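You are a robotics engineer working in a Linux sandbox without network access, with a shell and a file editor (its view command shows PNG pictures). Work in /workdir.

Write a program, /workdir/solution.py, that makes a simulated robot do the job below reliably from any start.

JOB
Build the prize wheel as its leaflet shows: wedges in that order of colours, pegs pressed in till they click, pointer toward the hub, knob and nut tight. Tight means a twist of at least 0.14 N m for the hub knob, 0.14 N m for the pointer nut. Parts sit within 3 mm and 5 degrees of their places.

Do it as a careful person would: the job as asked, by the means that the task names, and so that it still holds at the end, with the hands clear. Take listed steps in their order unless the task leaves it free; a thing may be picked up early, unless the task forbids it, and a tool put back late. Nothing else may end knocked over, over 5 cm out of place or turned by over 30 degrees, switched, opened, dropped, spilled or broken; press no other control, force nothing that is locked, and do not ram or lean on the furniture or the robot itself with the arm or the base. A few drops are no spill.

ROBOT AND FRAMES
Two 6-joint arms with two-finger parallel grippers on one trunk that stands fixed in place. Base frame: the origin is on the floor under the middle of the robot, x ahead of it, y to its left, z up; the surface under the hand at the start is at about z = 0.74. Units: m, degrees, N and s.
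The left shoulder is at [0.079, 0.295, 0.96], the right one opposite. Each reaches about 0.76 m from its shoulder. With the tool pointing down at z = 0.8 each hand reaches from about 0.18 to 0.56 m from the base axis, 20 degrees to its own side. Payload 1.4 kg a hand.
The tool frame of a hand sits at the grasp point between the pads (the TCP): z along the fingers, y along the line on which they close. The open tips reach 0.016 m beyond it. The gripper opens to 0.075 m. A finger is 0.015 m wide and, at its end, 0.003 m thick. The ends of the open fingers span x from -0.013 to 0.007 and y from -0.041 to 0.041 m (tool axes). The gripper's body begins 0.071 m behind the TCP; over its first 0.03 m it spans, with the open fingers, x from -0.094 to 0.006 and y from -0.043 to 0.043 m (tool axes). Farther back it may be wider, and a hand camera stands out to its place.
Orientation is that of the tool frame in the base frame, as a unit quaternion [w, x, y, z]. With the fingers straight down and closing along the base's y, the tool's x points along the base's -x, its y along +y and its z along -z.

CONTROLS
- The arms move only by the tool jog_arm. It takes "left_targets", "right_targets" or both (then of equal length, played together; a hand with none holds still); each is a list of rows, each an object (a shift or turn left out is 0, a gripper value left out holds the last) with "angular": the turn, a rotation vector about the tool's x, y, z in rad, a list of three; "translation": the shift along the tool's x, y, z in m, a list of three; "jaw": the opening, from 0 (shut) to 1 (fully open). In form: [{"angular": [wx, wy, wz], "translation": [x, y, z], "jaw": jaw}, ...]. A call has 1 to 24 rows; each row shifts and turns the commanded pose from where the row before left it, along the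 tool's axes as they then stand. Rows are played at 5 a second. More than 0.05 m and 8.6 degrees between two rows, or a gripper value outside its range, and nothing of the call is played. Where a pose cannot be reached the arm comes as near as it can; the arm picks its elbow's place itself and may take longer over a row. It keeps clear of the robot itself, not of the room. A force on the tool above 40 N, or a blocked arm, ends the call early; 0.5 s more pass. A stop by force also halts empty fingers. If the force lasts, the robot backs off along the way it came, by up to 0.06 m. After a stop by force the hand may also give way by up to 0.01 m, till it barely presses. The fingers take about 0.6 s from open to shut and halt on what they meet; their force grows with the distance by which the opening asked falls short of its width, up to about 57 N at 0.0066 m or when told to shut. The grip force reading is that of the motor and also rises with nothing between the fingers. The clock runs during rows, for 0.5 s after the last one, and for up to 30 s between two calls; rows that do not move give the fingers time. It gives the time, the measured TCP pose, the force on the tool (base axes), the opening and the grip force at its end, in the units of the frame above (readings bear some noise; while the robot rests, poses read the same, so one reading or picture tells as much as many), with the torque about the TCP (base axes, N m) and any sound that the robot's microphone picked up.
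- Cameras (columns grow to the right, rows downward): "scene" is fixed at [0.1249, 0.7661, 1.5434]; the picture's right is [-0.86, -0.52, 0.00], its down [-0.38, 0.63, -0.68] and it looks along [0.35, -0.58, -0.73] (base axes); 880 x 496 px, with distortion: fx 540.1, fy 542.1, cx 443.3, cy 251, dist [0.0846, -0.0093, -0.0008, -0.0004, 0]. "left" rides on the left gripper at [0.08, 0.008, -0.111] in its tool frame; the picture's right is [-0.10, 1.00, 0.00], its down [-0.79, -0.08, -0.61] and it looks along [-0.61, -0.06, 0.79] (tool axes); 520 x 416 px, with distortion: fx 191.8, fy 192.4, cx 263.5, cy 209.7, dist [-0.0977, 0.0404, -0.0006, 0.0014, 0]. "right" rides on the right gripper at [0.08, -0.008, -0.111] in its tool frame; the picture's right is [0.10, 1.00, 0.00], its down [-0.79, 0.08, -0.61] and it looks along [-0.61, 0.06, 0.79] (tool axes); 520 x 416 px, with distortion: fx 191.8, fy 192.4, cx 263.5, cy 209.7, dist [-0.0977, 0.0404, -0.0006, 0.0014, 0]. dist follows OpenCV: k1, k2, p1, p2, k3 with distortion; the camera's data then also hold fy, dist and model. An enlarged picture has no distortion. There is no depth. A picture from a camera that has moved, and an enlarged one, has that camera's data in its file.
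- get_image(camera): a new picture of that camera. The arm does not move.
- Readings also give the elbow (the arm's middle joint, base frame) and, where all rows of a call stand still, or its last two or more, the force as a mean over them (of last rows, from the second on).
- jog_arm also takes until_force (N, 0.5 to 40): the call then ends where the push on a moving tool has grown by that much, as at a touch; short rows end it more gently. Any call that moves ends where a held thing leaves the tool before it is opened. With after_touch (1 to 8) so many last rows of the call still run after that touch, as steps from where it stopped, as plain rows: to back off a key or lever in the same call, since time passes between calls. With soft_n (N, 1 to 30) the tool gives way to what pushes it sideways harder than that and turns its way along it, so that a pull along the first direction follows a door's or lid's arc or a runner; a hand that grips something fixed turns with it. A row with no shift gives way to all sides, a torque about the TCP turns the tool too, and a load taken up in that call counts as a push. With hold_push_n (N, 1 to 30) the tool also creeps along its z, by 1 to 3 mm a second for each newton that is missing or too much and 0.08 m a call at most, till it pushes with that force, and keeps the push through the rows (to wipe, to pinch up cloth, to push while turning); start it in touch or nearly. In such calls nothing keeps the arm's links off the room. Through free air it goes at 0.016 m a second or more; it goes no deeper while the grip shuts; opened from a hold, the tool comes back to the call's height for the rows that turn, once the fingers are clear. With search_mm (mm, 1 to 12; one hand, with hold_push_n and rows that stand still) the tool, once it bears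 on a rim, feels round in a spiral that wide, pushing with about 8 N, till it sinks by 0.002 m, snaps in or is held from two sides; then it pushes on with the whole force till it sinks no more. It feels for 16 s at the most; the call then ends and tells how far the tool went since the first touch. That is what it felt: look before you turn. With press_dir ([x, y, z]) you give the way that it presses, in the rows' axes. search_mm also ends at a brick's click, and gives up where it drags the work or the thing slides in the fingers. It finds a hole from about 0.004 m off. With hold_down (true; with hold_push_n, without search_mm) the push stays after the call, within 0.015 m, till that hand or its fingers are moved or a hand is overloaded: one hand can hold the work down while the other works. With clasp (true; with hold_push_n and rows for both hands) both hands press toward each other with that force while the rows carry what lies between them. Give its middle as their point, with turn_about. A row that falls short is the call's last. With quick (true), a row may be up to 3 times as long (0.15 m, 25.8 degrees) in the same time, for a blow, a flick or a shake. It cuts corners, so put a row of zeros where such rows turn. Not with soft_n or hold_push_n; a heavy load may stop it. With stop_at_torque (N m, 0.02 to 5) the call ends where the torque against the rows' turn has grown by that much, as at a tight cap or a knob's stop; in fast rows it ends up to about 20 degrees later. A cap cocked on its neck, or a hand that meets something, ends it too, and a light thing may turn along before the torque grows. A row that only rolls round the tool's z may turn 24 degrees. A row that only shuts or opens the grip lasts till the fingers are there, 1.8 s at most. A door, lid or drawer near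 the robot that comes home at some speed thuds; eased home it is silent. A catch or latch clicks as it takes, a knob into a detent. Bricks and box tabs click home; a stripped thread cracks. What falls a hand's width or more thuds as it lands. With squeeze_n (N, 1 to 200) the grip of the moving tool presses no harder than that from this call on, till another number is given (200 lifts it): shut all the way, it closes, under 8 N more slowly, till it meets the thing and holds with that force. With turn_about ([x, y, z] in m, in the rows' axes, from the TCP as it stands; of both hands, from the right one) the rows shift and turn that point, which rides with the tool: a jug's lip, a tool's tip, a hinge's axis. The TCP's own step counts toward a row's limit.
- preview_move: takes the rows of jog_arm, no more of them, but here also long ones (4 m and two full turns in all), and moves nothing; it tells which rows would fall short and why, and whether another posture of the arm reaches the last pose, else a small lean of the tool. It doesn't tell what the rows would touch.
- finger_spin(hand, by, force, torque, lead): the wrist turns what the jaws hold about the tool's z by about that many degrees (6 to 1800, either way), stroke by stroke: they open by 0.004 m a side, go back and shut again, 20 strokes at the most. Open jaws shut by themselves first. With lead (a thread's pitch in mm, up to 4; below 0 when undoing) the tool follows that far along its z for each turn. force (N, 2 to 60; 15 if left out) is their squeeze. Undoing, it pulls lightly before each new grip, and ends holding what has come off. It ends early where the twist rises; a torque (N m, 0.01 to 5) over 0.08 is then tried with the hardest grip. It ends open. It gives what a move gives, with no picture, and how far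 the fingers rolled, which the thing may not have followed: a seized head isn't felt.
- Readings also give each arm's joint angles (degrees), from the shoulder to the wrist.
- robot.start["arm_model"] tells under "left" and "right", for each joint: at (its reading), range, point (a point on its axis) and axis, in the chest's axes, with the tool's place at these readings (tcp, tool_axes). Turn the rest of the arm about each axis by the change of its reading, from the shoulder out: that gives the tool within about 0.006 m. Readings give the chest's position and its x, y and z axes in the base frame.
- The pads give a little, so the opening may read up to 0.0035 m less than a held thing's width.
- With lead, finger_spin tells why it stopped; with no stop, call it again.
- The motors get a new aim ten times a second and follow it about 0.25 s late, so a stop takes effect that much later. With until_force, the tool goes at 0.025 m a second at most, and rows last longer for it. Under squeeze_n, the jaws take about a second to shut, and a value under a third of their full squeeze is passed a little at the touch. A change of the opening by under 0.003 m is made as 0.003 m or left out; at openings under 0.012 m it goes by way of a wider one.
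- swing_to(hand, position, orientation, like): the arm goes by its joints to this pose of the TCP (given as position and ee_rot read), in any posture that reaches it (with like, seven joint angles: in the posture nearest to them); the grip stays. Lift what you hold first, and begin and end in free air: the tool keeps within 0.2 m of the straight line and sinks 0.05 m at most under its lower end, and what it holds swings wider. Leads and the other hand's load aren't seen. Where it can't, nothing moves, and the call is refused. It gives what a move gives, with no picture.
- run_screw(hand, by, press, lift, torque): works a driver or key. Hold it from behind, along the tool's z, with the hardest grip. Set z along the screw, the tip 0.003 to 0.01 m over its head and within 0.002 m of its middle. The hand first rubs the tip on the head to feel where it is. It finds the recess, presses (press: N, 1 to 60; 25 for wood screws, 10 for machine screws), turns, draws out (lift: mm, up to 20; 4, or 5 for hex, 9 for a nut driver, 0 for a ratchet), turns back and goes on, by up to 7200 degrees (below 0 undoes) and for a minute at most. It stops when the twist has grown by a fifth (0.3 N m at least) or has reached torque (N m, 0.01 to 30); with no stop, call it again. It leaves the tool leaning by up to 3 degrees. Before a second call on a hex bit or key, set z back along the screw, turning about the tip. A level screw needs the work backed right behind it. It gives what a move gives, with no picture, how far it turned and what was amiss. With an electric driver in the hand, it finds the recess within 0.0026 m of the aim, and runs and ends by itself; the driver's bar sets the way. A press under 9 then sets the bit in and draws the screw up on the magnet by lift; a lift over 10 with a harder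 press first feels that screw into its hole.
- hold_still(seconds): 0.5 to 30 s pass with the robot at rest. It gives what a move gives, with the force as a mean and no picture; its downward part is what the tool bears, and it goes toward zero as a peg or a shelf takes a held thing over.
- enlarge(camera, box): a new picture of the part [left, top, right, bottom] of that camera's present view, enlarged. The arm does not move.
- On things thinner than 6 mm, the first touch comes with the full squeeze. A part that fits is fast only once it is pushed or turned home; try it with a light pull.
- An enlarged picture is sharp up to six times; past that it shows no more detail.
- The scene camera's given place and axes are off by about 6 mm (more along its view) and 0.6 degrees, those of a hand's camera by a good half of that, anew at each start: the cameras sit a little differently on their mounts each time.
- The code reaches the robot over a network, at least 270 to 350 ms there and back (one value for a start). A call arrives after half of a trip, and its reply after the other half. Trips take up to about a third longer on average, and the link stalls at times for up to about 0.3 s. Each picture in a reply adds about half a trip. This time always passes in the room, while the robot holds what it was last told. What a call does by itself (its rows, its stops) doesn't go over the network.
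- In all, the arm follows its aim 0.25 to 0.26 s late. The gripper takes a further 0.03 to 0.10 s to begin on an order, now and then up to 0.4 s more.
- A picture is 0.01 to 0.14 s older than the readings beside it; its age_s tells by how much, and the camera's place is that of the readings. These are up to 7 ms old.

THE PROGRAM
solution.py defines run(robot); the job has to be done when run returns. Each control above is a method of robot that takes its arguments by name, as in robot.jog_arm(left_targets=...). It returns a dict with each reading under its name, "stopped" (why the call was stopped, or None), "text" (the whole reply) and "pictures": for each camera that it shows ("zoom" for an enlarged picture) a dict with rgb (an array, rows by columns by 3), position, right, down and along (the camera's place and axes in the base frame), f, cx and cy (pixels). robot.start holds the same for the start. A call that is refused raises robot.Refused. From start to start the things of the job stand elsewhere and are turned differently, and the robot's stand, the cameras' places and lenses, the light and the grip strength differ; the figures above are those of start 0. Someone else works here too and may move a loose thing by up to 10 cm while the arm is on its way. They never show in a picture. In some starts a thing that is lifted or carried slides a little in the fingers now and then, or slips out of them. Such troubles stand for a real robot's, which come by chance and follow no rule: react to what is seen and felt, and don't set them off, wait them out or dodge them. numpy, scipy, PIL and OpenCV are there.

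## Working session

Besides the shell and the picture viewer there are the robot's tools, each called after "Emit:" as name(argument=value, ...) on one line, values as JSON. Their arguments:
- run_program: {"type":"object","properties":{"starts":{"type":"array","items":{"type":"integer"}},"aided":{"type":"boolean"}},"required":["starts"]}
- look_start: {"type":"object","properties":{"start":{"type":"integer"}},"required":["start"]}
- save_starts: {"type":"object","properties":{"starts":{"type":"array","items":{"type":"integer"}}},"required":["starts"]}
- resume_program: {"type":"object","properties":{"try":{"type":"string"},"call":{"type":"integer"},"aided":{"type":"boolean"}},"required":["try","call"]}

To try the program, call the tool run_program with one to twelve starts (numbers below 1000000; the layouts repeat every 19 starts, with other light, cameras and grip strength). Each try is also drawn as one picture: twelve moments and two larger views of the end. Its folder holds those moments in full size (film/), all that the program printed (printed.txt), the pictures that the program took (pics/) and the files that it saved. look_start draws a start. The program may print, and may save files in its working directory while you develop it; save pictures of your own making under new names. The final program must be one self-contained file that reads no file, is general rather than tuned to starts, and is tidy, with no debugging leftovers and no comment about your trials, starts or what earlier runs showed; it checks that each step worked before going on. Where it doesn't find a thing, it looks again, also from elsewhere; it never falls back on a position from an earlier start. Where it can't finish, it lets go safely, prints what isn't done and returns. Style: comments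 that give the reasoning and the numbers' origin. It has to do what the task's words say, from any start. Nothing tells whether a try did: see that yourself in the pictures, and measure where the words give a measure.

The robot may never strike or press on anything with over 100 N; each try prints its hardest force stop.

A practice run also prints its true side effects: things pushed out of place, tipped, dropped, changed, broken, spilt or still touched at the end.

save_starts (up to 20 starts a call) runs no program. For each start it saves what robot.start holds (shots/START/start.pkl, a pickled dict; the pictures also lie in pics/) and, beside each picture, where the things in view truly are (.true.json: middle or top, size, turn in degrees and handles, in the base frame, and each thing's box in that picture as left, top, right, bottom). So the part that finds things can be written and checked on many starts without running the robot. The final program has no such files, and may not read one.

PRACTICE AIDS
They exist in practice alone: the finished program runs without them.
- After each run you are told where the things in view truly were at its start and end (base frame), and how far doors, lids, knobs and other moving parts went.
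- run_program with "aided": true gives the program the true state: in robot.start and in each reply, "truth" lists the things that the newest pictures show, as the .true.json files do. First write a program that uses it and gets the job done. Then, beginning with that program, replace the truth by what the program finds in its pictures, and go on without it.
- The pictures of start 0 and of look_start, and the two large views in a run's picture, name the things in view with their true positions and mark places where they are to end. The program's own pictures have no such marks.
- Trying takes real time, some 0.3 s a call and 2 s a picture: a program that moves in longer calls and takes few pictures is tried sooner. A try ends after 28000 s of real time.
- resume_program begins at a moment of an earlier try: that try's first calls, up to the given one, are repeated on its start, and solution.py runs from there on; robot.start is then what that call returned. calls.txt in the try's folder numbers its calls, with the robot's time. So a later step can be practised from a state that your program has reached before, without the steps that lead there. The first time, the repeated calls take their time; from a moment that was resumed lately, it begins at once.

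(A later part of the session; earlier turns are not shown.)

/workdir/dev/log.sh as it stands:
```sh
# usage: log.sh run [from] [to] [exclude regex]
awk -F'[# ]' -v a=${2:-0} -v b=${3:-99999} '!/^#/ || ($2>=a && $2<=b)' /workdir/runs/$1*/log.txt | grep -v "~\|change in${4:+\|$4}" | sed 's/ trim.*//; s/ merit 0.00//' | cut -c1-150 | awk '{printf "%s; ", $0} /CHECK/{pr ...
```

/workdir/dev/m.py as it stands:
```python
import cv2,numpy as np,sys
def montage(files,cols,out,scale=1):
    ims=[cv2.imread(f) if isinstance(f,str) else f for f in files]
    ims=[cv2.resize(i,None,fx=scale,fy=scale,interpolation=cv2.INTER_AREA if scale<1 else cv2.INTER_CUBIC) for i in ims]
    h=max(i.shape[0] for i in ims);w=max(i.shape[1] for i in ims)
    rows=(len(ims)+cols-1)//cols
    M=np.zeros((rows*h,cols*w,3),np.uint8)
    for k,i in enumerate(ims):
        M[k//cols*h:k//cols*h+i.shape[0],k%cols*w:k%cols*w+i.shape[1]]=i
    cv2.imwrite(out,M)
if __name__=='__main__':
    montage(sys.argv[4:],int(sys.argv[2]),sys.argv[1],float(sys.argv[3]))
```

```bash
cd /workdir && grep -E "TROUBLE|PLAN|TURN|SITE|VERDICT|END" runs/044_start23/log.txt | cut -c1-200
```

```text
#55 SITE [404.9 49.4 -0.0] ['bearing', 'peg 3', 'knob', 'post', 'nut']
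#55 PLAN knob left cost 2.75 final False tilt 8.00 width 29.00 span 29.00
#72 SITE [404.9 49.4 -0.0] ['bearing', 'peg 3', 'post', 'nut']
#72 PLAN nut right cost 3.18 final False tilt 0.00 width 21.00 span 21.00
#89 SITE [404.9 49.4 -0.0] ['bearing', 'peg 3', 'post']
#89 PLAN post left cost 3.35 final False tilt 0.00 width 21.00 span 21.00
#105 SITE [404.9 49.4 -0.0] ['bearing', 'peg 3']
#105 PLAN bearing left cost 3.29 final False tilt 0.00 width 32.00 span 32.00
#114 TROUBLE the left arm was stopped at 292 s: stopped in row 9 (left hand): the held thing left the tool; the commanded pose is now the measured one
#126 SITE [404.9 49.4 -0.0] ['bearing', 'peg 3']
#126 PLAN bearing left cost 3.22 final False tilt 8.00 width 32.00 span 32.00
#143 SITE [404.9 49.4 -0.0] ['peg 3']
#143 PLAN peg 3 left cost 5.96 final False tilt 0.00 width 14.00 span 14.00
#162 SITE [404.9 49.4 -0.0] []
#179 PLAN bearing left cost 0.07 final True tilt 8.00 width 32.00 span 32.00
#201 PLAN disc left cost 0.53 final True tilt 24.00 width 28.00 span 28.00
#222 PLAN yellow wedge right cost 0.77 final True tilt 8.00 width 50.00 span 50.00
#244 PLAN blue wedge right cost 1.24 final True tilt 0.00 width 50.00 span 50.00
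#265 PLAN green wedge right cost 1.69 final True tilt 31.00 width 50.00 span 50.00
#286 PLAN orange wedge right cost 2.20 final True tilt 37.00 width 50.00 span 50.00
#306 PLAN purple wedge right cost 4.58 final False tilt 24.00 width 66.60 span 66.60
#320 PLAN purple wedge left cost 1.01 final True tilt 16.00 width 50.00 span 50.00
#345 PLAN red wedge right cost 4.87 final False tilt 24.00 width 66.60 span 66.60
#361 PLAN red wedge right cost 1.45 final True tilt 24.00 width 50.00 span 50.00
#390 PLAN green wedge right cost 1.01 final True tilt 16.48 width 50.00 span 50.00
#420 PLAN peg 3 left cost 2.34 final True tilt 28.00 width 14.00 span 14.00
#460 PLAN peg 1 left cost 3.11 final True tilt 37.00 width 14.00 span 14.00
#507 PLAN peg 6 left cost 5.00 final False tilt 0.00 width 14.00 span 14.00
#525 PLAN peg 6 left cost 2.26 final True tilt 28.00 width 14.00 span 14.00
#556 PLAN peg 6 right cost 0.47 final True tilt 5.11 width 14.00 span 14.00
#595 PLAN peg 4 left cost 5.39 final False tilt 0.00 width 14.00 span 14.00
#619 PLAN peg 4 left cost 2.39 final True tilt 28.00 width 14.00 span 14.00
#658 PLAN peg 5 left cost 7.24 final False tilt 0.00 width 14.00 span 14.00
#664 TROUBLE the left arm was stopped at 1658 s: stopped in row 2 (left hand): the force on the tool passed its limit at 40 N (the readings are from after the stop); the commanded pose is now the meas
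#666 TROUBLE the left arm was stopped at 1661 s: stopped in row 2 (left hand): the force on the tool passed its limit at 40 N (the readings are from after the stop); the commanded pose is now the meas
#669 PLAN peg 5 left cost 8.52 final False tilt 20.00 width 14.00 span 20.76
#674 TROUBLE the peg 5 is not where it was
#686 PLAN peg 5 left cost 4.23 final True tilt 20.00 width 14.00 span 14.00
#699 TROUBLE the fingers did not close on the peg 5
#702 PLAN peg 5 left cost 6.11 final True tilt 20.00 width 14.00 span 14.00
#740 PLAN peg 5 left cost 0.38 final True tilt 23.31 width 14.00 span 14.00
#794 PLAN peg 2 left cost 10.35 final False tilt 0.00 width 8.00 span 14.28
#811 PLAN peg 2 left cost 3.35 final True tilt 28.00 width 14.00 span 14.00
#869 TURN -167.55 1
#892 PLAN collar left cost 0.07 final True tilt 0.00 width 24.00 span 24.00
#901 TROUBLE the left arm was stopped at 2238 s: stopped in row 5 (left hand): the held thing left the tool; the commanded pose is now the measured one
#913 PLAN collar left cost 0.13 final True tilt 0.00 width 24.00 span 24.00
#936 PLAN knob left cost 0.74 final True tilt 0.00 width 29.00 span 29.00
#1153 PLAN post left cost 0.53 final True tilt 24.00 width 21.00 span 21.00
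#1181 PLAN pointer left cost 0.54 final True tilt 16.00 width 16.20 span 16.20
#1223 PLAN nut right cost 2.45 final True tilt 0.00 width 21.00 span 21.00
#1491 VERDICT stand 26/50/0; bearing 0/27/0; disc 0/49/0; wedge 55/51/0y0 55/51/0y0 54/51/0y0 54/51/0y0 55/51/0y0 55/51/0y0; collar 1/70/0; post 103/51/0; pointer 82/86/0y-1; peg 62/55/0 62/55/0 62/55
#1491 END real 2676.74
```

View /workdir/runs/044_start21/film.png

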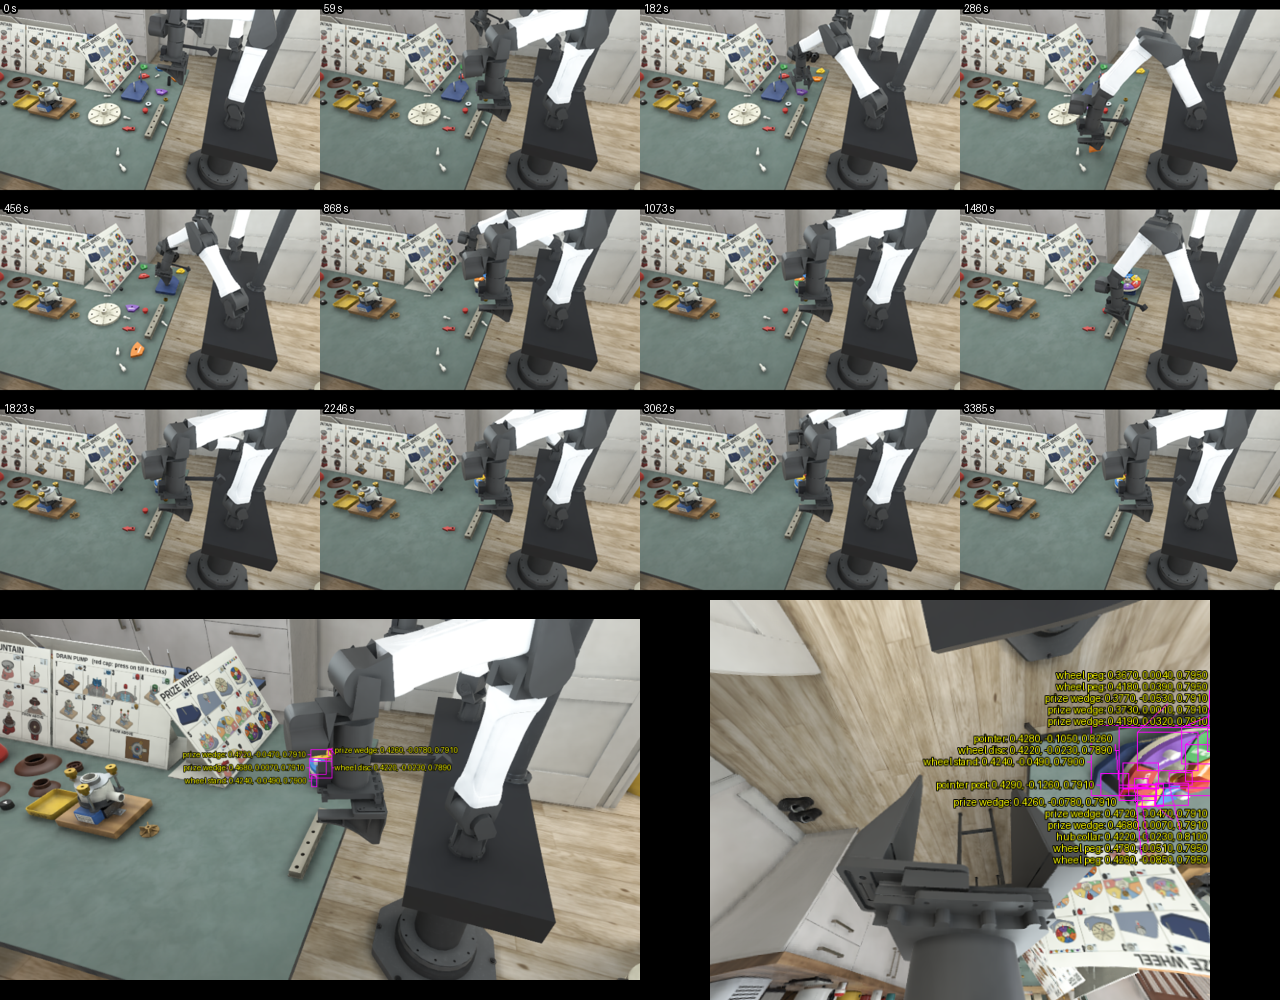

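```bash
cd /workdir && bash dev/log.sh 044_start23 655 745 | cut -c1-220
```

```text
#655 T disc(426,45,49 y-21 t0) wedge(417,99,51 y99 t0) wedge(375,64,51 y159 t0) wedge(384,10,51 y-141 t0) wedge(435,-9,51 y-81 t0) wedge(477,26,51 y-2; sight disc q 0.65 [0.0 0.0 0.1] [-0.3 -0.3 0.1]; spot peg 4 q 0.84 m
#658 turn costs [1.5]; PLAN peg 5 left cost 7.24 final False tilt 0.00 width 14.00 span 14.00; spot peg 5 q 0.81 merit 0.81 [-0.2 -0.0 -0.7] [9.0 2.4 2.8]; T peg(547,453,7 y15 t90); settle [-13.7 -4.1 -16.5]; HEARD/STOP 
#669 turn costs [1.5]; PLAN peg 5 left cost 8.52 final False tilt 20.00 width 14.00 span 20.76; spot peg 5 q 0.02 merit 0.01 [0.0 0.0 10.4] [-6.2 -2.4 0.1]; TROUBLE the peg 5 is not where it was; CHECKPOINT; 
#686 found peg 5 0.83 [534.2 451.4 9.3] 0; CHECKPOINT; 
#686 turn costs [1.5]; PLAN peg 5 left cost 4.23 final True tilt 20.00 width 14.00 span 14.00; spot peg 5 q 0.85 merit 0.84 [0.3 0.1 -0.2] [1.3 1.1 1.0]; settle [-3.0 -1.5 -5.7]; settle [4.2 2.7 4.2]; settle [-2.3 -1.8 -
#702 turn costs [1.5]; PLAN peg 5 left cost 6.11 final True tilt 20.00 width 14.00 span 14.00; spot peg 5 q 0.90 merit 0.90 [0.1 0.1 8.6] [10.1 -1.1 0.9]; settle [1.1 0.6 0.9]; reach peg 5 [-0.4 -0.1 4.2]; settle [-0.3 -
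#740 relocate disc 0.56 [0.1 0.0 -0.8] [-1.0 -1.1 -0.7]; relocate stand 0.59 [0.0 -0.0 -0.1] [0.5 -0.3 -0.2]; inspect red wedge 0.84 0.77 [-0.2 -0.2 -0.1] [-0.3 0.0 -0.3]; inspect yellow wedge 0.79 0.72 [-0.3 -0.1 -0.1] 
#740 turn costs [0.1]; PLAN peg 5 left cost 0.38 final True tilt 23.31 width 14.00 span 14.00; spot peg 5 q 0.84 merit 0.75 [0.4 -0.4 2.5] [0.2 0.6 1.7]; settle [-0.7 -0.2 1.5]; 
```

```bash
cd /workdir && bash dev/log.sh 044_start23 530 595 | cut -c1-220; cat dev/log.sh
```

```text
#530 settle [-0.7 -0.7 -1.6]; reach peg 6 [-0.3 0.1 3.5]; settle [0.1 0.2 2.0]; gap 12.60 of 14.00; held peg 6 q 0.82 [0.6 -0.8 -0.4] [0.1 0.4 -1.3]; sight disc q 0.63 [0.0 0.0 -0.2] [-0.3 0.3 -2.0]; spot blue wedge q 0.
#556 relocate disc 0.57 [-0.0 0.0 2.9] [1.0 0.0 1.4]; relocate stand 0.59 [0.2 0.1 0.9] [-0.1 -0.3 0.4]; inspect red wedge 0.78 0.74 [-0.4 -0.3 -0.4] [-0.2 0.1 0.5]; inspect yellow wedge 0.73 0.67 [-0.5 -0.6 0.3] [0.2 0.
#556 turn costs [0.0]; PLAN peg 6 right cost 0.47 final True tilt 5.11 width 14.00 span 14.00; spot peg 6 q 0.87 merit 0.82 [-0.0 -0.1 -0.5] [-1.0 -1.1 0.6]; settle [-1.4 -0.7 -2.3]; settle [0.9 0.8 1.3]; reach peg 6 [-1
#580 HOVER peg 6 right 0.04; sight disc q 0.70 [0.1 -0.1 0.6] [-0.1 0.8 0.8]; spot peg 6 q 0.89 merit 0.80 [-0.6 0.4 -0.0] [-0.3 -0.2 0.1]; settle [-0.2 -0.4 2.6]; reach peg 6 [-1.1 -1.0 -0.7]; gap 12.40 of 14.00; lean [
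#595 turn costs [1.4]; PLAN peg 4 left cost 5.39 final False tilt 0.00 width 14.00 span 14.00; 
# usage: log.sh run [from] [to] [exclude regex]
awk -F'[# ]' -v a=${2:-0} -v b=${3:-99999} '!/^#/ || ($2>=a && $2<=b)' /workdir/runs/$1*/log.txt | grep -v "~\|change in${4:+\|$4}" | sed 's/ trim.*//; s/ merit 0.00//' | cut -c1-150 | awk '{printf "%s; ", $0} /CHECK/{print ""} END{print ""}' | sed 's/; #[0-9]* /; /g'
```

```bash
cd /workdir && awk -F'[# ]' '($2>=658 && $2<=741)' runs/044_start23/log.txt | grep -v "change in" | sed 's/ merit 0.00//' | cut -c1-190
```

```text
#658 spot peg 4 q 0.84 merit 0.70 [-0.1 -0.0 -0.6] [-0.6 0.7 1.3]
#658 CHECKPOINT
#658 turn costs [1.5]
#658 PLAN peg 5 left cost 7.24 final False tilt 0.00 width 14.00 span 14.00
#658 ~ travel left ease 2 floor 0.04
#660 ~ settle [8.6 2.2 -1.9] trim [-0.5 1.9 -0.2] [-8.4 -2.1 2.3]
#661 spot peg 5 q 0.81 merit 0.81 [-0.2 -0.0 -0.7] [9.0 2.4 2.8]
#662 ~   glide [0.0 1.0 1.0 -1.0 -0.2 1.0] [0.0 -1.0 1.6 -1.8 -0.1 -0.3]
#663 T peg(547,453,7 y15 t90)
#663 settle [-13.7 -4.1 -16.5] trim [0.1 -0.0 -0.0] [0.4 0.7 16.0]
#664 HEARD/STOP None stopped in row 2 (left hand): the force on the tool passed its limit at 40 N (the readings are from after the stop); the commanded pose is now the measured one
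#664 TEXT ['t: 1658.5', "left joints allow a turn about the tool's z of: [30.0, 0.0]", 'stops so far: 1, the hardest at 40 N', 'stopped in row 2 (left hand): the force on the tool passed its
#664 TROUBLE the left arm was stopped at 1658 s: stopped in row 2 (left hand): the force on the tool passed its limit at 40 N (the readings are from after the stop); the commanded pose is no
#666 HEARD/STOP None stopped in row 2 (left hand): the force on the tool passed its limit at 40 N (the readings are from after the stop); the commanded pose is now the measured one
#666 TEXT ['t: 1661.4', "left joints allow a turn about the tool's z of: [30.0, 0.0]", 'stops so far: 2, the hardest at 40 N', 'stopped in row 2 (left hand): the force on the tool passed its
#666 TROUBLE the left arm was stopped at 1661 s: stopped in row 2 (left hand): the force on the tool passed its limit at 40 N (the readings are from after the stop); the commanded pose is no
#669 ~   glide [0.0 -1.0 1.0 1.0 0.2 -0.0] [0.1 -2.2 5.3 1.8 0.1 -0.3]
#669 CHECKPOINT
#669 turn costs [1.5]
#669 PLAN peg 5 left cost 8.52 final False tilt 20.00 width 14.00 span 20.76
#669 ~ travel left ease 2 floor 0.04
#672 ~ settle [3.9 0.3 23.1] trim [0.2 1.0 0.8] [-3.0 0.5 -3.5]
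#673 ~ settle [-0.8 0.0 -0.3] trim [0.1 0.9 0.8] [-2.5 0.5 -3.3]
#674 spot peg 5 q 0.02 merit 0.01 [0.0 0.0 10.4] [-6.2 -2.4 0.1]
#674 TROUBLE the peg 5 is not where it was
#677 ~   glide [0.0 -1.0 -1.0 1.0 0.4 0.0] [0.0 -0.0 0.1 -0.2 0.2 0.1]
#677 CHECKPOINT
#677 ~ travel left ease 2 floor 0.04
#679 ~ settle [-2.7 -0.4 1.1] trim [-0.0 0.9 0.9] [-0.2 0.9 -4.2]
#680 ~ travel left ease 2 floor 0.04
#682 ~ settle [0.7 0.2 0.5] trim [-0.0 1.0 0.7] [-0.8 0.7 -4.6]
#683 ~ travel left ease 2 floor 0.04
#685 ~ settle [1.1 0.0 -2.4] trim [0.2 0.9 0.7] [-1.8 0.6 -2.5]
#686 found peg 5 0.83 [534.2 451.4 9.3] 0
#686 CHECKPOINT
#686 turn costs [1.5]
#686 PLAN peg 5 left cost 4.23 final True tilt 20.00 width 14.00 span 14.00
#686 ~ travel left ease 2 floor 0.04
#689 ~ settle [1.8 1.3 3.0] trim [-0.1 1.2 0.6] [-3.3 -0.4 -5.0]
#690 spot peg 5 q 0.85 merit 0.84 [0.3 0.1 -0.2] [1.3 1.1 1.0]
#691 ~   glide [0.0 1.0 1.0 -1.0 -0.3 0.5] [0.0 -1.2 -0.2 -0.1 -0.1 -0.0]
#692 settle [-3.0 -1.5 -5.7] trim [0.4 0.3 0.7] [-0.8 0.9 -0.2]
#693 settle [4.2 2.7 4.2] trim [-0.1 1.0 0.6] [-3.3 -0.8 -2.7]
#694 settle [-2.3 -1.8 -6.7] trim [0.0 0.7 0.6] [-2.3 -0.2 0.1]
#695 settle [2.0 1.3 8.9] trim [-0.1 1.0 0.7] [-3.1 -0.7 -3.5]
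#696 settle [1.1 0.6 0.2] trim [-0.2 1.0 0.7] [-3.4 -0.9 -3.5]
#697 ~   glide [0.0 1.0 1.0 -1.0 -0.2 -0.1] [0.0 -0.5 0.6 -0.7 -0.1 -0.0]
#697 reach peg 5 [-1.5 -1.2 -1.7]
#698 settle [-0.6 -0.8 -0.0] trim [0.1 1.0 0.8] [-2.9 -0.2 -3.4]
#699 T peg(554,451,7 y20 t91)
#699 gap 0.00 of 14.00
#699 TROUBLE the fingers did not close on the peg 5
#702 ~   glide [0.0 -1.0 -1.0 1.0 0.4 -0.0] [0.0 2.0 -1.8 1.0 0.2 0.1]
#702 CHECKPOINT
#702 turn costs [1.5]
#702 PLAN peg 5 left cost 6.11 final True tilt 20.00 width 14.00 span 14.00
#702 ~ travel left ease 2 floor 0.04
#704 ~ settle [-1.8 -0.8 -3.5] trim [0.1 0.7 0.8] [-1.4 0.5 -0.4]
#705 spot peg 5 q 0.90 merit 0.90 [0.1 0.1 8.6] [10.1 -1.1 0.9]
#706 ~   glide [0.0 -1.0 1.0 -1.0 1.0 -1.0] [0.0 -0.1 0.2 -0.4 -0.0 0.3]
#707 settle [1.1 0.6 0.9] trim [0.0 0.8 0.7] [-2.3 0.0 -1.1]
#708 ~   glide [0.0 1.0 1.0 -1.0 -0.2 0.3] [0.0 1.0 -1.0 0.3 0.0 0.1]
#708 reach peg 5 [-0.4 -0.1 4.2]
#709 settle [-0.3 -0.0 0.7] trim [0.1 0.7 0.7] [-2.1 0.0 -1.7]
#710 gap 12.60 of 14.00
#710 ~ travel left ease 2 floor 0.12
#711 ~ T peg(499,196,99 y-90 t66)
#712 ~ T peg(479,26,95 y0 t3)
#713 ~ T peg(477,23,96 y0 t2)
#713 ~ settle [-5.2 1.5 -1.3] trim [-0.1 1.0 0.6] [2.3 -1.3 -0.6]
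#714 held peg 5 q 0.83 [1.1 0.1 0.1] [0.2 0.2 -3.1]
#715 sight disc q 0.60 [-0.1 0.0 0.4] [0.7 2.0 0.1]
#716 spot green wedge q 0.82 merit 0.46 [0.2 -0.1 -0.1] [0.1 -0.1 -0.0]
#717 ~ T peg(486,22,85 y0 t3)
#717 ~   glide [0.0 1.0 -1.0 -1.0 -1.0 -1.0] [0.0 0.0 0.6 -0.6 -0.2 -0.0]
#718 ~ T peg(482,24,79 y0 t3)
#718 settle [-3.7 1.1 -1.7] trim [-0.3 0.4 0.7] [5.3 -2.1 0.9]
#719 ~ T peg(487,23,82 y0 t3)
#719 settle [1.3 -0.2 1.0] trim [-0.3 0.7 0.7] [4.7 -2.0 0.4]
#720 settle [2.8 -0.6 0.6] trim [-0.3 0.8 0.7] [3.8 -1.8 0.2]
#721 ~ T peg(486,22,85 y0 t3)
#721 settle [1.1 -0.4 3.6] trim [-0.3 0.9 0.7] [3.5 -1.7 -1.2]
#722 ~ T peg(485,22,80 y0 t3)
#722 settle [-0.6 -0.2 -1.7] trim [-0.3 0.8 0.7] [3.7 -1.7 -0.7]
#723 ~ T peg(482,23,74 y0 t3)
#723 probe sunk 2.27 [-1.5 0.0] [-7.5 -0.2 0.7]
#724 probe sunk 3.00 [-1.3 -0.5] [-3.4 -0.7 1.2]
#725 ~ T peg(483,23,72 y0 t3)
#725 probe sunk 4.14 [-0.7 -0.7] [-5.2 -0.2 1.5]
#726 T wedge(375,65,53 y159 t1) peg(483,22,67 y0 t3) peg(368,67,57 y0 t1) peg(435,-16,54 y0 t2)
#726 ~   glide [0.0 0.2 1.0 -1.0 -0.9 -0.5] [0.0 0.3 -0.0 0.4 -0.6 0.5]
#726 lower 6.86 -> 2.16 push 0.00 [1.7 -1.9] 1.20
#727 T wedge(375,65,51 y159 t0) peg(483,22,70 y0 t3) peg(368,68,55 y0 t0) peg(435,-16,55 y0 t0)
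#727 ~   glide [0.0 0.5 -0.0 0.8 -1.0 1.0] [0.0 0.3 0.3 -0.6 -0.7 -0.4]
#727 lower 2.16 -> 4.09 push 0.00 [0.8 -1.8] 1.50
#728 T wedge(375,64,53 y160 t1) peg(483,23,67 y0 t3) peg(368,66,57 y0 t2) peg(437,-16,54 y0 t2) peg(415,106,56 y0 t2)
#728 ~   glide [-0.0 1.0 1.0 -1.0 -1.0 -0.7] [-0.0 1.1 0.8 -0.6 -2.6 -0.5]
#728 lower 4.09 -> 0.88 push 3.00 [2.1 -0.7] 3.90
#729 T wedge(375,65,51 y159 t0) peg(478,21,66 y-141 t24) peg(368,68,55 y0 t0) peg(435,-16,55 y0 t0) peg(416,107,55 y0 t0)
#730 ~   glide [0.0 -1.0 -1.0 1.0 -0.1 -0.0] [0.0 2.1 -4.3 2.9 -0.1 0.5]
#731 spot peg 5 q 0.59 merit 0.29 [0.7 -18.6 -0.4] [0.4 -2.0 2.1]
#731 CHECKPOINT
#731 ~ travel left ease 2 floor 0.16
#733 ~ settle [-6.8 2.5 -2.5] trim [-0.3 0.9 0.6] [3.0 -3.1 0.4]
#734 ~ travel left ease 2 floor 0.04
#736 ~ settle [0.9 -1.6 1.0] trim [-0.1 1.1 0.6] [2.0 -2.1 -0.4]
#737 ~ travel left ease 2 floor 0.04
#739 ~ settle [-1.5 0.7 -0.0] trim [-0.2 1.0 0.6] [3.2 -2.7 -0.4]
#740 relocate disc 0.56 [0.1 0.0 -0.8] [-1.0 -1.1 -0.7]
#740 relocate stand 0.59 [0.0 -0.0 -0.1] [0.5 -0.3 -0.2]
#740 inspect red wedge 0.84 0.77 [-0.2 -0.2 -0.1] [-0.3 0.0 -0.3]
#740 inspect yellow wedge 0.79 0.72 [-0.3 -0.1 -0.1] [-0.3 -0.0 -0.5]
#740 inspect blue wedge 0.89 0.78 [-0.4 -0.4 0.0] [-0.3 0.3 -0.3]
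#740 inspect orange wedge 0.89 0.75 [-0.3 -0.3 0.1] [-0.6 0.3 0.1]
#740 inspect green wedge 0.76 0.65 [-0.1 -0.2 -0.0] [-1.0 0.4 0.0]
#740 inspect purple wedge 0.87 0.82 [-0.4 -0.2 -0.0] [0.0 1.1 -0.4]
#740 inspect peg 1 0.95 0.74 [-0.0 0.0 -0.3] [-0.5 0.0 0.6]
#740 inspect peg 3 0.94 0.76 [0.1 -0.2 0.2] [-0.6 0.5 0.8]
#740 inspect peg 4 0.88 0.72 [0.2 0.0 1.5] [-0.6 0.6 0.6]
#740 inspect peg 5 0.89 0.75 [9.2 -21.4 -0.0] [1.0 0.9 2.6]
#740 inspect peg 6 0.89 0.73 [-0.0 0.2 -1.1] [-0.8 0.2 0.6]
#740 CHECKPOINT
#740 turn costs [0.1]
#740 PLAN peg 5 left cost 0.38 final True tilt 23.31 width 14.00 span 14.00
#740 ~ travel left ease 2 floor 0.14
```

```bash
cd /workdir && cat dev/src/55_bench.py dev/src/60_plan.py
```

```text
# ---------------------------------------------------------------------------------------------
# What stands in the way, as heights over the table
# ---------------------------------------------------------------------------------------------

def table_and_fixtures(pictures, parts):
    """Which cells are table, and how high the things on it are that do not belong to the kit."""
    shares = colour_shares(pictures, 0.0, parts)
    bare = scipy.ndimage.binary_opening(shares[0] > 0.5, iterations=2)
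    blobs = scipy.ndimage.label(bare)[0]
    bare = blobs == np.bincount(blobs[bare]).argmax()
    # The top is a rectangle; its near edge gives the direction.
    columns = np.nonzero(bare.sum(0) > 25)[0]
    edge = CELLS[bare.argmax(0)[columns], columns]
    along_x, along_y = cv2.fitLine(np.float32(edge / MM), cv2.DIST_L1, 0, 0.01, 0.001)[:2, 0]
    depth, side = CELLS @ [1, -along_x / along_y], CELLS @ [along_x / along_y, 1]
    front = np.median(edge @ [1, -along_x / along_y])
    left, right = np.percentile(side[bare], [99.8, 0.2])
    inside = np.minimum(depth - front, np.minimum(left - side, side - right))
    # The rack hides some table behind it, but only its own plan is covered at the height of its top too.
    covered = np.minimum(shares[1:].sum(0), colour_shares(pictures, RACK_TOP, parts)[1:].sum(0))
    solid = scipy.ndimage.binary_opening((covered > 0.7) & (inside > 8 * MM), iterations=3)
    solid = scipy.ndimage.binary_closing(np.pad(solid, 9, "edge"), np.ones((3, 3)), iterations=5)[9:-9, 9:-9]
    # The one wide thing within reach is the leaflet, which leans back by 37 degrees.
    wide = grown(np.uint8(scipy.ndimage.distance_transform_edt(solid) * CELL > 25 * MM), 50 * MM)
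    run = np.cumsum(solid, 0)
    run = (run - np.maximum.accumulate(run * ~solid, 0)) * CELL
    heights = np.float32(solid * np.where(wide, np.minimum(6 * MM + 1.45 * run, 0.3), RACK_TOP + 1 * MM))
    heights[CELLS[..., 0] < 0.19] = 0.17    # the plate that carries the arms
    return inside, heights


def skin(solids, spacing):
    """Points spread over the surfaces of these solids."""
    points = []
    for solid in solids:
        ends = zip(solid.corners.min(0), solid.corners.max(0))
        grid = np.stack(np.meshgrid(*(np.arange(low, high, spacing) for low, high in ends)), -1).reshape(-1, 3)
        depth = solid.distance(grid)
        points += [solid.corners, along_lines(solid.edges[:, 0], solid.edges[:, 1], spacing)[0],
                   grid[(depth < 1e-6) & (depth > -spacing)]]
    points = np.vstack(points)
    return points[np.unique(np.rint(points / (0.6 * spacing)), axis=0, return_index=True)[1]]


@functools.lru_cache(maxsize=None)
def hand_skin(gap_mm):
    """Points on the hand, each with its rank: the farther from the tips, the more room it gets."""
    solids = hand_shape(gap_mm).solids
    groups = skin(solids[:2], 3 * MM), skin(solids[2:8], 6 * MM), skin(solids[8:] + HAND_BACK, 12 * MM)
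    return np.vstack(groups), np.repeat([0, 1, 2], list(map(len, groups)))


class Obstacles:
    """Whatever is clear of these heights can also go straight up."""

    # Room beside and under the hand, by ease and by rank. The last is for travelling, when the soft
    # wrist trails the other joints by up to 15 mm.
    ROOM = np.array([(2, 0.5), (4, 1.5), (8, 4.5), (14, 11), (25, 20)]) * MM
    LAYER = np.array([(0, 1, 2), (1, 2, 3), (4, 4, 4)])

    def __init__(self, fixtures, parts):
        self.heights = np.max([fixtures] + [plan_of(part.shape, part.pose) for part in parts], axis=0)
        self.layers = np.array([grown(self.heights, beside) + under for beside, under in self.ROOM])

    def clears(self, tools, gap, ease=0, load=None):
        """For each tool pose, whether the hand is clear. ease: 0 barely, 1 well, 2 for travelling."""
        points, rank = hand_skin(2 * round(gap / 2 / MM))
        if load is not None:
            points, rank = np.vstack([points, load]), np.r_[rank, np.zeros(len(load), int)]
        places = carry(tools, points)
        return (places[..., 2] > self.layers[(self.LAYER[ease, rank], *cell_of(places))]).all(-1)
# ---------------------------------------------------------------------------------------------
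# Choosing the arm, the grip and, where one grip will not do, a spot to put the part down between
# ---------------------------------------------------------------------------------------------

# The tool's pose and the part's width as the open fingers come down, and when they have closed.
Grip = collections.namedtuple("Grip", "approach span hold width")
Leg = collections.namedtuple("Leg", "cost part arm grip goal final")
NO_LEG = Leg(np.inf, None, None, None, None, False)
OPENINGS = np.array([9, 4]) * MM     # room beside each finger: as liked, and the least
REGRIP_COST, ROUGH_COST = 2.5, 2.5   # in the units of strain()
STROKE = turn(2, -np.linspace(0, 52, 9) * DEG)


def opened(width, room):
    return np.minimum(width + 2 * room, FULL_GAP)


def strain(arm, tools, rise=0.03):
    """How awkward it is to bring the tool down to each pose from this high; inf if impossible."""
    q = arm.chain.joints(tools)
    slack = np.minimum(arm.slack(q), arm.slack(arm.chain.joints(shift(z=rise) @ tools)) + 2 * DEG)
    tilt = np.pi - lean_of(tools)
    cost = (0.4 * (tilt / (30 * DEG)) ** 2 + 3 * np.maximum(1 - slack / (16 * DEG), 0) ** 2
            + 0.15 * q[..., 5] ** 2 + 0.3 * q[..., 4] ** 2)
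    for bad in arm.shunned:
        cost += 1.5 * np.exp(-(length(q - bad) / (25 * DEG)) ** 2)
    return np.where(slack > 3 * DEG, cost, np.inf)


def crowding(obstacles, tools, widths, wanted):
    """What the neighbours add to the cost of the wanted tool poses, with the fingers opened."""
    cost, widths = np.full(wanted.shape, np.inf), np.broadcast_to(widths, wanted.shape)
    for width in np.unique(widths[wanted]):
        these = wanted & (widths == width)
        _, first, back = np.unique(tools[these].round(4) + 0.0, axis=0, return_index=True, return_inverse=True)
        poses, extra = tools[these][first], np.full(len(first), np.inf)
        for price, room, ease in ((0, OPENINGS[0], 1), (0.7, OPENINGS[1], 1), (2, OPENINGS[1], 0)):
            left = np.nonzero(np.isinf(extra))[0]
            for batch in np.array_split(left, len(left) // 200 + 1):
                extra[batch[obstacles.clears(poses[batch], opened(width, room), ease)]] = price
        cost[these] = extra[back]
    return cost


def grip_costs(arms, obstacles, grips, poses, rise=0.03):
    """By arm, pose of the part and grip. Without obstacles, only the reach counts."""
    tools = poses[:, None] @ grips.tools
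    cost = np.array([strain(arm, tools, rise) for arm in arms])
    if obstacles is not None:
        cost += crowding(obstacles, tools, grips.widths, np.isfinite(cost).any(0))
    return cost


def stroke_costs(arms, obstacles, grips, poses, rise=0.03):
    """Like grip_costs, for turning the part clockwise from straight above. An elbow that is nearly
    straight would drag the stand about with the least error."""
    costs = [grip_costs(arms, obstacles, grips, poses @ step, rise) for step in STROKE[[0, 4, -1]]]
    tools = poses[:, None] @ grips.tools
    bend = np.array([arm.chain.joints(poses[:, None] @ STROKE[[0, -1], None, None] @ grips.tools)[..., 2].min(0)
                     - arm.chain.crook for arm in arms])
    stiff = 8 * np.maximum(1 - bend / (65 * DEG), 0) ** 2
    return np.where(lean_of(tools) > 179 * DEG, np.max(costs, axis=0) + stiff, np.inf)


def cheapest(costs):
    return np.unravel_index(costs.argmin(), costs.shape)


def best_of(legs):
    return min(legs, key=lambda leg: leg.cost, default=NO_LEG)


def free_spots(arms, room, part, lie):
    """Poses on the table where the part could lie like this, with their costs. room: map of the free radius."""
    lies = turn(2, np.arange(0, 360, 20 if part.period or not part.rest.upright else 360) * DEG) @ lie
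    places, points = at_height(CELLS[::5, ::5][room[::5, ::5] > 14 * MM], 0.0), skin(part.shape.solids, 14 * MM)
    spare = np.transpose([room[cell_of(places[:, None] + carry(lie, points))].min(1) for lie in lies])
    cost = np.where(spare > 7 * MM, 2 * np.maximum(1 - spare / 0.045, 0) ** 2, np.inf)
    cost += 1.5 * apart(places, place_of(part.pose))[:, None]
    # Some spots are for the left hand's reach, some for the right's, some for both.
    far, keep = np.array([np.maximum(apart(places, arm.chain.base) - 0.45, 0) for arm in arms]), np.zeros(len(places), bool)
    for beyond in (far[0], far[1], far.max(0)):
        rank = cost.min(1) + 12 * beyond
        for _ in range(14):
            keep[rank.argmin()] = True
            rank[apart(places, places[rank.argmin()]) < 25 * MM] = np.inf
    place, lie = np.nonzero(keep[:, None] & np.isfinite(cost))
    return upright(places[place]) @ lies[lie], cost[place, lie]


def by_way_of_spot(arms, around, obstacles, spots, part, rough, finish, limit):
    """The cheapest move, below this limit, to a spot from which the part can go on.

    around and obstacles are what is in the way where it is taken and where it is put down.
    """
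    rest, (poses, prices) = part.rest, spots
    reaching, holding = (rest.rough, rest.squared) if rough else (rest.firm, rest.firm)
    start = grip_costs(arms, around, reaching, part.pose[None]) + REGRIP_COST + rough * ROUGH_COST
    usable = np.nonzero(np.isfinite(start).any((0, 1)))[0]
    if start.min() + finish.min() >= limit:
        return NO_LEG
    start, held = start[..., usable], Grips(holding.tools[usable], holding.widths[usable])

    def costs(obstacles, these):
        down, up = start + grip_costs(arms, obstacles, held, poses[these]), grip_costs(arms, obstacles, rest.firm, poses[these])
        # If need be, it is put down once more on the way.
        onward = np.minimum((up + finish).min((0, 2)), up.min((0, 2)) + finish.min() + 3 * REGRIP_COST)
        return down + (onward + prices[these])[:, None]

    best, bounds = NO_LEG, costs(None, slice(None)).min((0, 2))
    for tried, k in enumerate(np.argsort(bounds)):
        if bounds[k] >= min(best.cost, limit) - 0.002 * tried:
            break
        total = costs(obstacles, [k])
        if total.min() < min(best.cost, limit):
            side, _, grip = cheapest(total)
            best = Leg(total.min(), part, arms[side], grip_of(reaching, holding, usable[grip]), poses[k], False)
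    return best


def grip_of(reaching, holding, k):
    return Grip(reaching.tools[k], reaching.widths[k], holding.tools[k], holding.widths[k])
```

```bash
cd /workdir && cat dev/src/62_model.py; grep -E "^ *(66[0-6]) " runs/044_start23/calls.txt | cut -c1-250; cat dev/lib.py
```

```text
# ---------------------------------------------------------------------------------------------
# The state of the work
# ---------------------------------------------------------------------------------------------

# The leaflet's steps, in their order.
STEPS = [["stand"], ["bearing"], ["disc"], [colour + " wedge" for colour in WEDGE_COLOURS],
         [f"peg {k + 1}" for k in range(6)], ["collar"], ["knob"], ["post"], ["pointer"], ["nut"]]
HOLE_RADIUS = 62 * MM
SPINS = turn(2, np.arange(0, 360, 15) * DEG)
# Where each part sits on the stand, and how far above that it slips onto its shaft or into its hole.
SEATS = {"bearing": (0, 20.8, 63.7), "disc": (0, 32.8, 51.7), "collar": (0, 64.8, 19.7), "knob": (0, 74.8, 9.7),
         "post": (ROD_X, 20.3, 79.7), "pointer": (ROD_X, 80.3, 19.7), "nut": (ROD_X, 90.3, 9.7)}
WEDGE_SEAT, WEDGE_ENTRY, PEG_SEAT, PEG_ENTRY = 12 * MM, 12 * MM, 3 * MM, 21 * MM    # over the disc's underside
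PEG_PROUD = 8.5 * MM    # a peg drops only until its tip meets the narrow hole in the disc


class Bench:
    """Where everything is believed to be."""

    def __init__(self, arms):
        self.arms, self.parts = arms, kit()
        self.stand, self.disc = self.parts["stand"], self.parts["disc"]
        self.inside = self.fixtures = None
        self.floor = 0.0

    def placed(self, but=()):
        return [part for part in self.parts.values() if part.pose is not None and part not in but]

    def lost(self):
        return [part for part in self.parts.values() if part.pose is None]

    def due(self):
        """The parts that are left of the first step that is not done."""
        return next(filter(None, ([self.parts[name] for name in step if not self.parts[name].done] for step in STEPS)), [])

    def obstacles(self, but=()):
        return Obstacles(self.fixtures, self.placed(but))

    def room(self, obstacles):
        """For each cell, how far it is to the next thing or to the table's edge."""
        free = scipy.ndimage.distance_transform_edt(obstacles.heights == 0) * CELL
        return np.minimum(free, self.inside - 10 * MM)

    def wheel(self):
        return [part for part in self.placed() if part.fitted and part.shape in (DISC, WEDGE, PEG)]

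    def assembly(self):
        return [self.stand] + [part for part in self.placed([self.stand]) if part.fitted]

    def height_of(self, part):
        """Of the stand, or of the disc on it, as first measured from many sides."""
        return self.floor + (SEATS["disc"][1] * MM if part is self.disc else 0.0)

    def move_together(self, parts, pose):
        """Puts the first of these parts at pose, and the others with it."""
        change = pose @ inverse(parts[0].pose)
        for part in parts:
            part.pose = change @ part.pose

    def fixed(self):
        return [part for part in self.assembly() if part not in self.wheel()]

    def move_on_axle(self, parts, pose):
        """The wheel and the stand turn each by itself, but share the axle."""
        self.move_together(parts, pose)
        for group in (self.wheel(), self.fixed()):
            if group and group[0] is not parts[0]:
                self.move_together(group, shift(*(place_of(pose) - place_of(group[0].pose))[:2]) @ group[0].pose)

    def seats(self, part):
        """The poses in which the part is where it belongs, and its way down to them."""
        if part.shape is WEDGE:
            first = next((other for other in self.wheel() if other.shape is WEDGE), None)
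            if first is None:
                return self.free_holes(WEDGE) @ shift(z=WEDGE_SEAT), WEDGE_ENTRY
            onward = WEDGE_COLOURS.index(part.colour) - WEDGE_COLOURS.index(first.colour)
            slot = np.rint(yaw_of(inverse(self.disc.pose) @ first.pose) / (60 * DEG)) + onward
            return (self.disc.pose @ turn(2, slot * 60 * DEG) @ shift(HOLE_RADIUS, 0, WEDGE_SEAT))[None], WEDGE_ENTRY
        if part.shape is PEG:
            return (self.free_holes(PEG)[:, None] @ shift(z=PEG_SEAT) @ SPINS).reshape(-1, 4, 4), PEG_ENTRY
        x, z, entry = np.array(SEATS[part.name]) * MM
        # The pointer's tip is on its -x, where the hub is; the disc may have any turn.
        return self.stand.pose @ shift(x, 0, z) @ (SPINS[:1] if part.shape is POINTER else SPINS), entry

    def seat_under(self, part):
        """Of a wedge or peg that is on the wheel."""
        slot = np.rint(np.arctan2(*place_of(inverse(self.disc.pose) @ part.pose)[1::-1]) / (60 * DEG))
        seat = self.disc.pose @ turn(2, slot * 60 * DEG) @ shift(HOLE_RADIUS)
        if part.shape is WEDGE:
            return seat @ shift(z=WEDGE_SEAT)
        return seat @ shift(z=PEG_SEAT) @ turn(2, yaw_of(inverse(seat) @ part.pose))

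    def free_holes(self, shape):
        holes = self.disc.pose @ turn(2, np.arange(6) * 60 * DEG) @ shift(HOLE_RADIUS)
        filled = [place_of(part.pose) for part in self.wheel() if part.shape is shape]
        return np.array([hole for hole in holes if all(apart(place_of(hole), f) > 0.02 for f in filled)])

    def pick_cost(self, part, obstacles):
        firm, rough = (grip_costs(self.arms, obstacles, grips, part.pose[None]).min()
                       for grips in (part.rest.firm, part.rest.rough))
        return min(firm, rough + ROUGH_COST)

    def seat_costs(self, part, obstacles):
        """The grip_costs of getting the part into each of its seats."""
        goals, entry = self.seats(part)
        if part.shape in (KNOB, NUT):
            return stroke_costs(self.arms, obstacles, part.rest.firm, goals, entry + 0.02)
        if part.shape is PEG:
            pressing = grip_costs(self.arms, obstacles, PEG_HEAD, goals[::len(SPINS)]).min((0, 2))
            return (grip_costs(self.arms, obstacles, part.rest.firm, shift(z=PEG_PROUD + 1 * MM) @ goals, 0.03)
                    + 0.5 * np.repeat(pressing, len(SPINS))[:, None])
        return grip_costs(self.arms, obstacles, part.rest.firm, goals, entry + 0.02)

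    def detour(self, part, finish, reserved=0.0, limit=np.inf):
        """A move to a spot on the table. finish: the costs, by arm and firm grip, of what is to follow."""
        if part.rest.hanging:    # it would not stand on the table
            return NO_LEG
        around, obstacles = self.obstacles([part]), Obstacles(np.maximum(self.fixtures, reserved), self.placed([part]))
        spots, best = free_spots(self.arms, self.room(obstacles), part, part.rest.pose), NO_LEG
        for rough in (False, True):
            best = best_of([best, by_way_of_spot(self.arms, around, obstacles, spots, part, rough,
                                                 finish.min(1, keepdims=True), min(best.cost, limit))])
        return best

    def plan(self, parts):
        """The next move that brings one of these parts nearer to its seat."""
        legs, costs = [], []
        for part in parts:
            obstacles, firm = self.obstacles([part]), part.rest.firm
            start = grip_costs(self.arms, obstacles, firm, part.pose[None])
            toppled = part.shape in (KNOB, NUT) and not part.rest.upright
            if toppled:
                goals, prices = free_spots(self.arms, self.room(obstacles), part, RIGHTED)
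                finish = grip_costs(self.arms, obstacles, firm, goals) + prices[:, None]
            else:
                goals, finish = self.seats(part)[0], self.seat_costs(part, obstacles)
            side, goal, grip = cheapest(start + finish)
            legs.append(Leg((start + finish).min(), part, self.arms[side], grip_of(firm, firm, grip), goals[goal], not toppled))
            costs.append((start.min() + finish.min() + REGRIP_COST, finish))
        for part, (bound, finish) in zip(parts, costs):
            limit = best_of(legs).cost
            if np.isfinite(finish.min()) and (bound < limit or limit > finish.min() + REGRIP_COST + ROUGH_COST):
                legs.append(self.detour(part, finish, limit=limit))
        return best_of(legs)

    def handier_turn(self, part):
        """The turn of the wheel that makes an awkward seat on it easy to get at; else 0."""
        home, angles, costs = self.disc.pose, np.array(sorted(range(-150, 181, 30), key=abs)) * DEG, []
        for angle in angles:
            price = bool(angle) * (1.2 + abs(angle) / np.pi)
            if price < min(costs, default=np.inf) - 1:
                self.move_together(self.wheel(), home @ turn(2, angle))
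                costs.append(self.seat_costs(part, self.obstacles([part])).min() + price)
        self.move_together(self.wheel(), home)
        note('turn costs', np.array(costs))  # dev
        return angles[np.argmin(costs)]

    def choose_site(self, stuck):
        """A pose for the stand where knob and nut can be turned from straight above, the table it
        needs on the way and there, and the parts that lie on that; the stuck ones have to stay."""
        home, loose = self.stand.pose, self.placed([self.stand])
        edge = carry(home, along_lines(*np.array([mirrored(STAND_PLATE, 0), np.roll(mirrored(STAND_PLATE, 0), 1, 0)]) * MM,
                                       4 * MM)[0])
        moves = at_height(np.mgrid[-0.24:0.01:0.01, -0.12:0.125:0.01].reshape(2, -1).T, 0.0)
        sites = upright(moves) @ home
        cost = np.zeros(len(sites))
        for name in ("knob", "nut"):
            x, z, _ = np.array(SEATS[name]) * MM
            cost += stroke_costs(self.arms, None, TURNING, sites @ shift(x, 0, z)).min((0, 2))
        cost += 8 * np.maximum(np.max([apart(place_of(sites), arm.chain.base) for arm in self.arms], 0) - 0.5, 0)
        swept = edge + moves[:, None, None] * np.linspace(0, 1, 25)[:, None, None]
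        cost[(grown(self.fixtures, 6 * MM)[cell_of(swept[:, 2:])] > 0).any((1, 2))] = np.inf
        cost[self.inside[cell_of(swept[:, -1])].min(1) < 6 * MM] = np.inf
        in_way = []
        for part in loose:
            away = scipy.ndimage.distance_transform_edt(plan_of(part.shape, part.pose) == 0) * CELL
            near = away[cell_of(swept)].min(2)
            in_way.append((near[:, 2:].min(1) < 7 * MM) | (near[:, -1] < 14 * MM)
                          | (away[cell_of(place_of(sites))] < 0.09))
            cost[in_way[-1]] += np.inf if part in stuck else 0.3 + 5 * part.shape.size
        k = cost.argmin()
        if np.isinf(cost[k]):
            raise Trouble("there is no place for the stand within reach")
        # The way there and the finished wheel are kept free.
        reserved = np.max([plan_of(STAND, upright(moves[k] * share) @ home) for share in np.linspace(0, 1, 9)], 0)
        reserved = np.maximum(np.minimum(reserved, 0.02), plan_of(FINISHED, sites[k]))
        blocking = [part for part, blocks in zip(loose, in_way) if blocks[k]]
        for part in loose:    # what the wheel would shut in has to go too
            if part not in blocking + stuck:
                others = self.placed([part, self.stand, self.disc, *blocking])
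                wheel = plan_of(STAND if part.shape in (BEARING, DISC) else FINISHED, sites[k])
                then = self.pick_cost(part, Obstacles(np.maximum(self.fixtures, wheel), others))
                if then > 3 and then > self.pick_cost(part, Obstacles(self.fixtures, others)) + 2:
                    blocking.append(part)
        return sites[k], reserved, blocking

    def plan_aside(self, part, site, reserved):
        """A move that gets the part out of the way, to where it is handy for the stand at this site."""
        # What matters of its seat is about where it is and which way up.
        goals = site @ shift(ROD_X * MM * (part.name in ("post", "pointer", "nut")), 0, 0.06) @ SPINS
        finish = grip_costs(self.arms, None, part.rest.firm, goals[:1] if part.shape is POINTER else goals)
        return self.detour(part, np.minimum(finish, 12), reserved)

    def plan_access(self, part, site, reserved):
        """A move that takes a neighbour away from where the hand has to be to take this part."""
        loose, grips = self.placed([part, *self.assembly()]), part.rest.rough
        costs = grip_costs(self.arms, self.obstacles([part, *loose]), grips, part.pose[None]).min((0, 1))
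        usable = np.nonzero(np.isfinite(costs))[0]
        tools, widths = part.pose @ grips.tools[usable], grips.widths[usable]
        blocks = np.array([crowding(Obstacles(0 * self.fixtures, [other]), tools, widths, usable >= 0) == np.inf
                           for other in loose]).reshape(len(loose), len(usable))
        for k in np.argsort(costs[usable] + 5 * blocks.sum(0))[:6]:
            hand = Shape(hand_shape(round(opened(widths[k], OPENINGS[0]) / MM)).solids + HAND_BACK)
            lane = np.maximum(reserved, np.minimum(plan_of(hand, tools[k]), 1 * MM))
            leg = best_of(self.plan_aside(other, site, lane) for other in itertools.compress(loose, blocks[:, k]))
            if leg.part:
                return leg
        return NO_LEG
660 1651.5 s jog_arm
661 1651.8 s enlarge
662 1653.9 s jog_arm
663 1657.2 s jog_arm
664 1658.5 s jog_arm
665 1660.0 s jog_arm
666 1661.4 s jog_arm
import glob,pickle,sys,json,time
for _f in sorted(glob.glob('/workdir/dev/src/*.py')): exec(compile(open(_f).read(),_f,'exec'))
sys.path.insert(0,'/workdir/dev')
from m import montage
np.set_printoptions(suppress=True,precision=3,linewidth=200)
class Fake:
    def __init__(s,start): s.start=start
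def mkpic(arm,raw,play,gap=0.075):
    p=Picture(raw,None);p.arm,p.play,p.gap=arm,play,gap
    p.motors=arm.chain.joints(camera_pose(raw)@inverse(arm.chain.mount));p.locate();return p
exec(open('/workdir/dev/spy.py').read())
def sheet(ims,cols,f='dev/a.png',size=(520,417)):
    ims=[cv2.resize(np.ascontiguousarray(i),size,interpolation=cv2.INTER_AREA)[:,:,::-1] for i in ims]
    while len(ims)%cols: ims.append(ims[0]*0)
    cv2.imwrite(f,np.vstack([np.hstack(ims[i:i+cols]) for i in range(0,len(ims),cols)]))
def rectify(p,o,u,v,x0,x1,y0,y1,k=10,grid=5):
    X,Y=np.meshgrid(np.arange(x0*k,x1*k)/k,np.arange(y1*k,y0*k,-1)/k)
    px=p.project(np.array(o)+(X[...,None]*np.array(u)+Y[...,None]*np.array(v))*MM).astype(np.float32)
    im=cv2.remap(p.rgb,px[...,0],px[...,1],cv2.INTER_CUBIC);ov=im.copy()
    for x in range(int(np.ceil(x0/grid))*grid,x1,grid):
        cv2.line(ov,(int((x-x0)*k),0),(int((x-x0)*k),9999),(0,255,255) if x else (255,0,255),1)
        if x%(2*grid)==0: cv2.putText(im,str(x),(int((x-x0)*k)+2,12),0,.4,(255,255,0),1);cv2.putText(ov,str(x),(int((x-x0)*k)+2,12),0,.4,(255,255,0),1)
    for y in range(int(np.ceil(y0/grid))*grid,y1,grid):
        cv2.line(ov,(0,int((y1-y)*k)),(9999,int((y1-y)*k)),(0,255,255) if y else (255,0,255),1)
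        if y%(2*grid)==0: cv2.putText(im,str(y),(2,int((y1-y)*k)-2),0,.4,(255,255,0),1);cv2.putText(ov,str(y),(2,int((y1-y)*k)-2),0,.4,(255,255,0),1)
    return cv2.addWeighted(im,.65,ov,.35,0)
def side(p,o,*a,**k):
    d=np.array(o)-place_of(p.pose);u=unit(np.cross(d,UP));return rectify(p,o,u,UP,*a,**k)
def top(p,o,yaw,*a,**k):
    c,s=np.cos(yaw*DEG),np.sin(yaw*DEG);return rectify(p,o,[c,s,0],[-s,c,0],*a,**k)
def pack(ims,W=2000,f='dev/a.png'):
    out=np.zeros((4000,W,3),np.uint8);x=y=h=0
    for i in ims:
        if x+i.shape[1]>W: x=0;y+=h+4;h=0
        out[y:y+i.shape[0],x:x+i.shape[1]]=i;x+=i.shape[1]+4;h=max(h,i.shape[0])
    cv2.imwrite(f,out[:y+h,:,::-1])
def overlay(p,items,screens=(),k=1):
    im=cv2.resize(p.rgb,None,fx=k,fy=k,interpolation=cv2.INTER_CUBIC).copy()
    for (shape,pose),col in zip(items,itertools.cycle([(0,255,0),(255,0,255),(0,255,255),(255,255,0)])):
        for u,v in drawn_lines(p,shape,pose,screens)[0]: cv2.circle(im,(int(((u+.5)*k-.5)*16),int(((v+.5)*k-.5)*16)),10,col,-1,cv2.LINE_AA,4)
    return im
def sd(rot,yaw,xy,z): return np.diag(np.r_[rot*DEG,rot*DEG,yaw*DEG,xy*MM,xy*MM,z*MM]**2)
def judge(arms,verbose=True):
    obs=load('/workdir/dev/obs.pkl');E=[];X=[]
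    for k,p,rel,c,tr in obs:
        p.arm=arms[SIDES.index(p.arm.side)];p.locate();T=p.pose@rel;E.append(carry(T,c[None])[0]-tr);X.append(tr)
    E=np.array(E);X=np.array(X);A=np.concatenate([-cross_matrix(X-X.mean(0)),np.tile(np.eye(3),(len(X),1,1))],2).reshape(-1,6)
    w=np.linalg.lstsq(A,E.ravel(),rcond=None)[0];R=(E.ravel()-A@w).reshape(-1,3)
    if verbose:
        for o,r in zip(obs,R): print('  %-8s'%o[0],np.round(r/MM,1),np.round(o[1].joints/DEG))
    print('rigid',w[:3]/DEG,w[3:]/MM,'rms',R.std(0)/MM)

def truth_of(s):
    t=json.load(open(f'/workdir/shots/{s}/pics/000_scene.true.json'))['things']
    for c in('left','right'):
        t+=[o for o in json.load(open(f'/workdir/shots/{s}/pics/000_{c}.true.json'))['things'] if all(o['centre']!=u['centre'] for u in t)]
    return t
```

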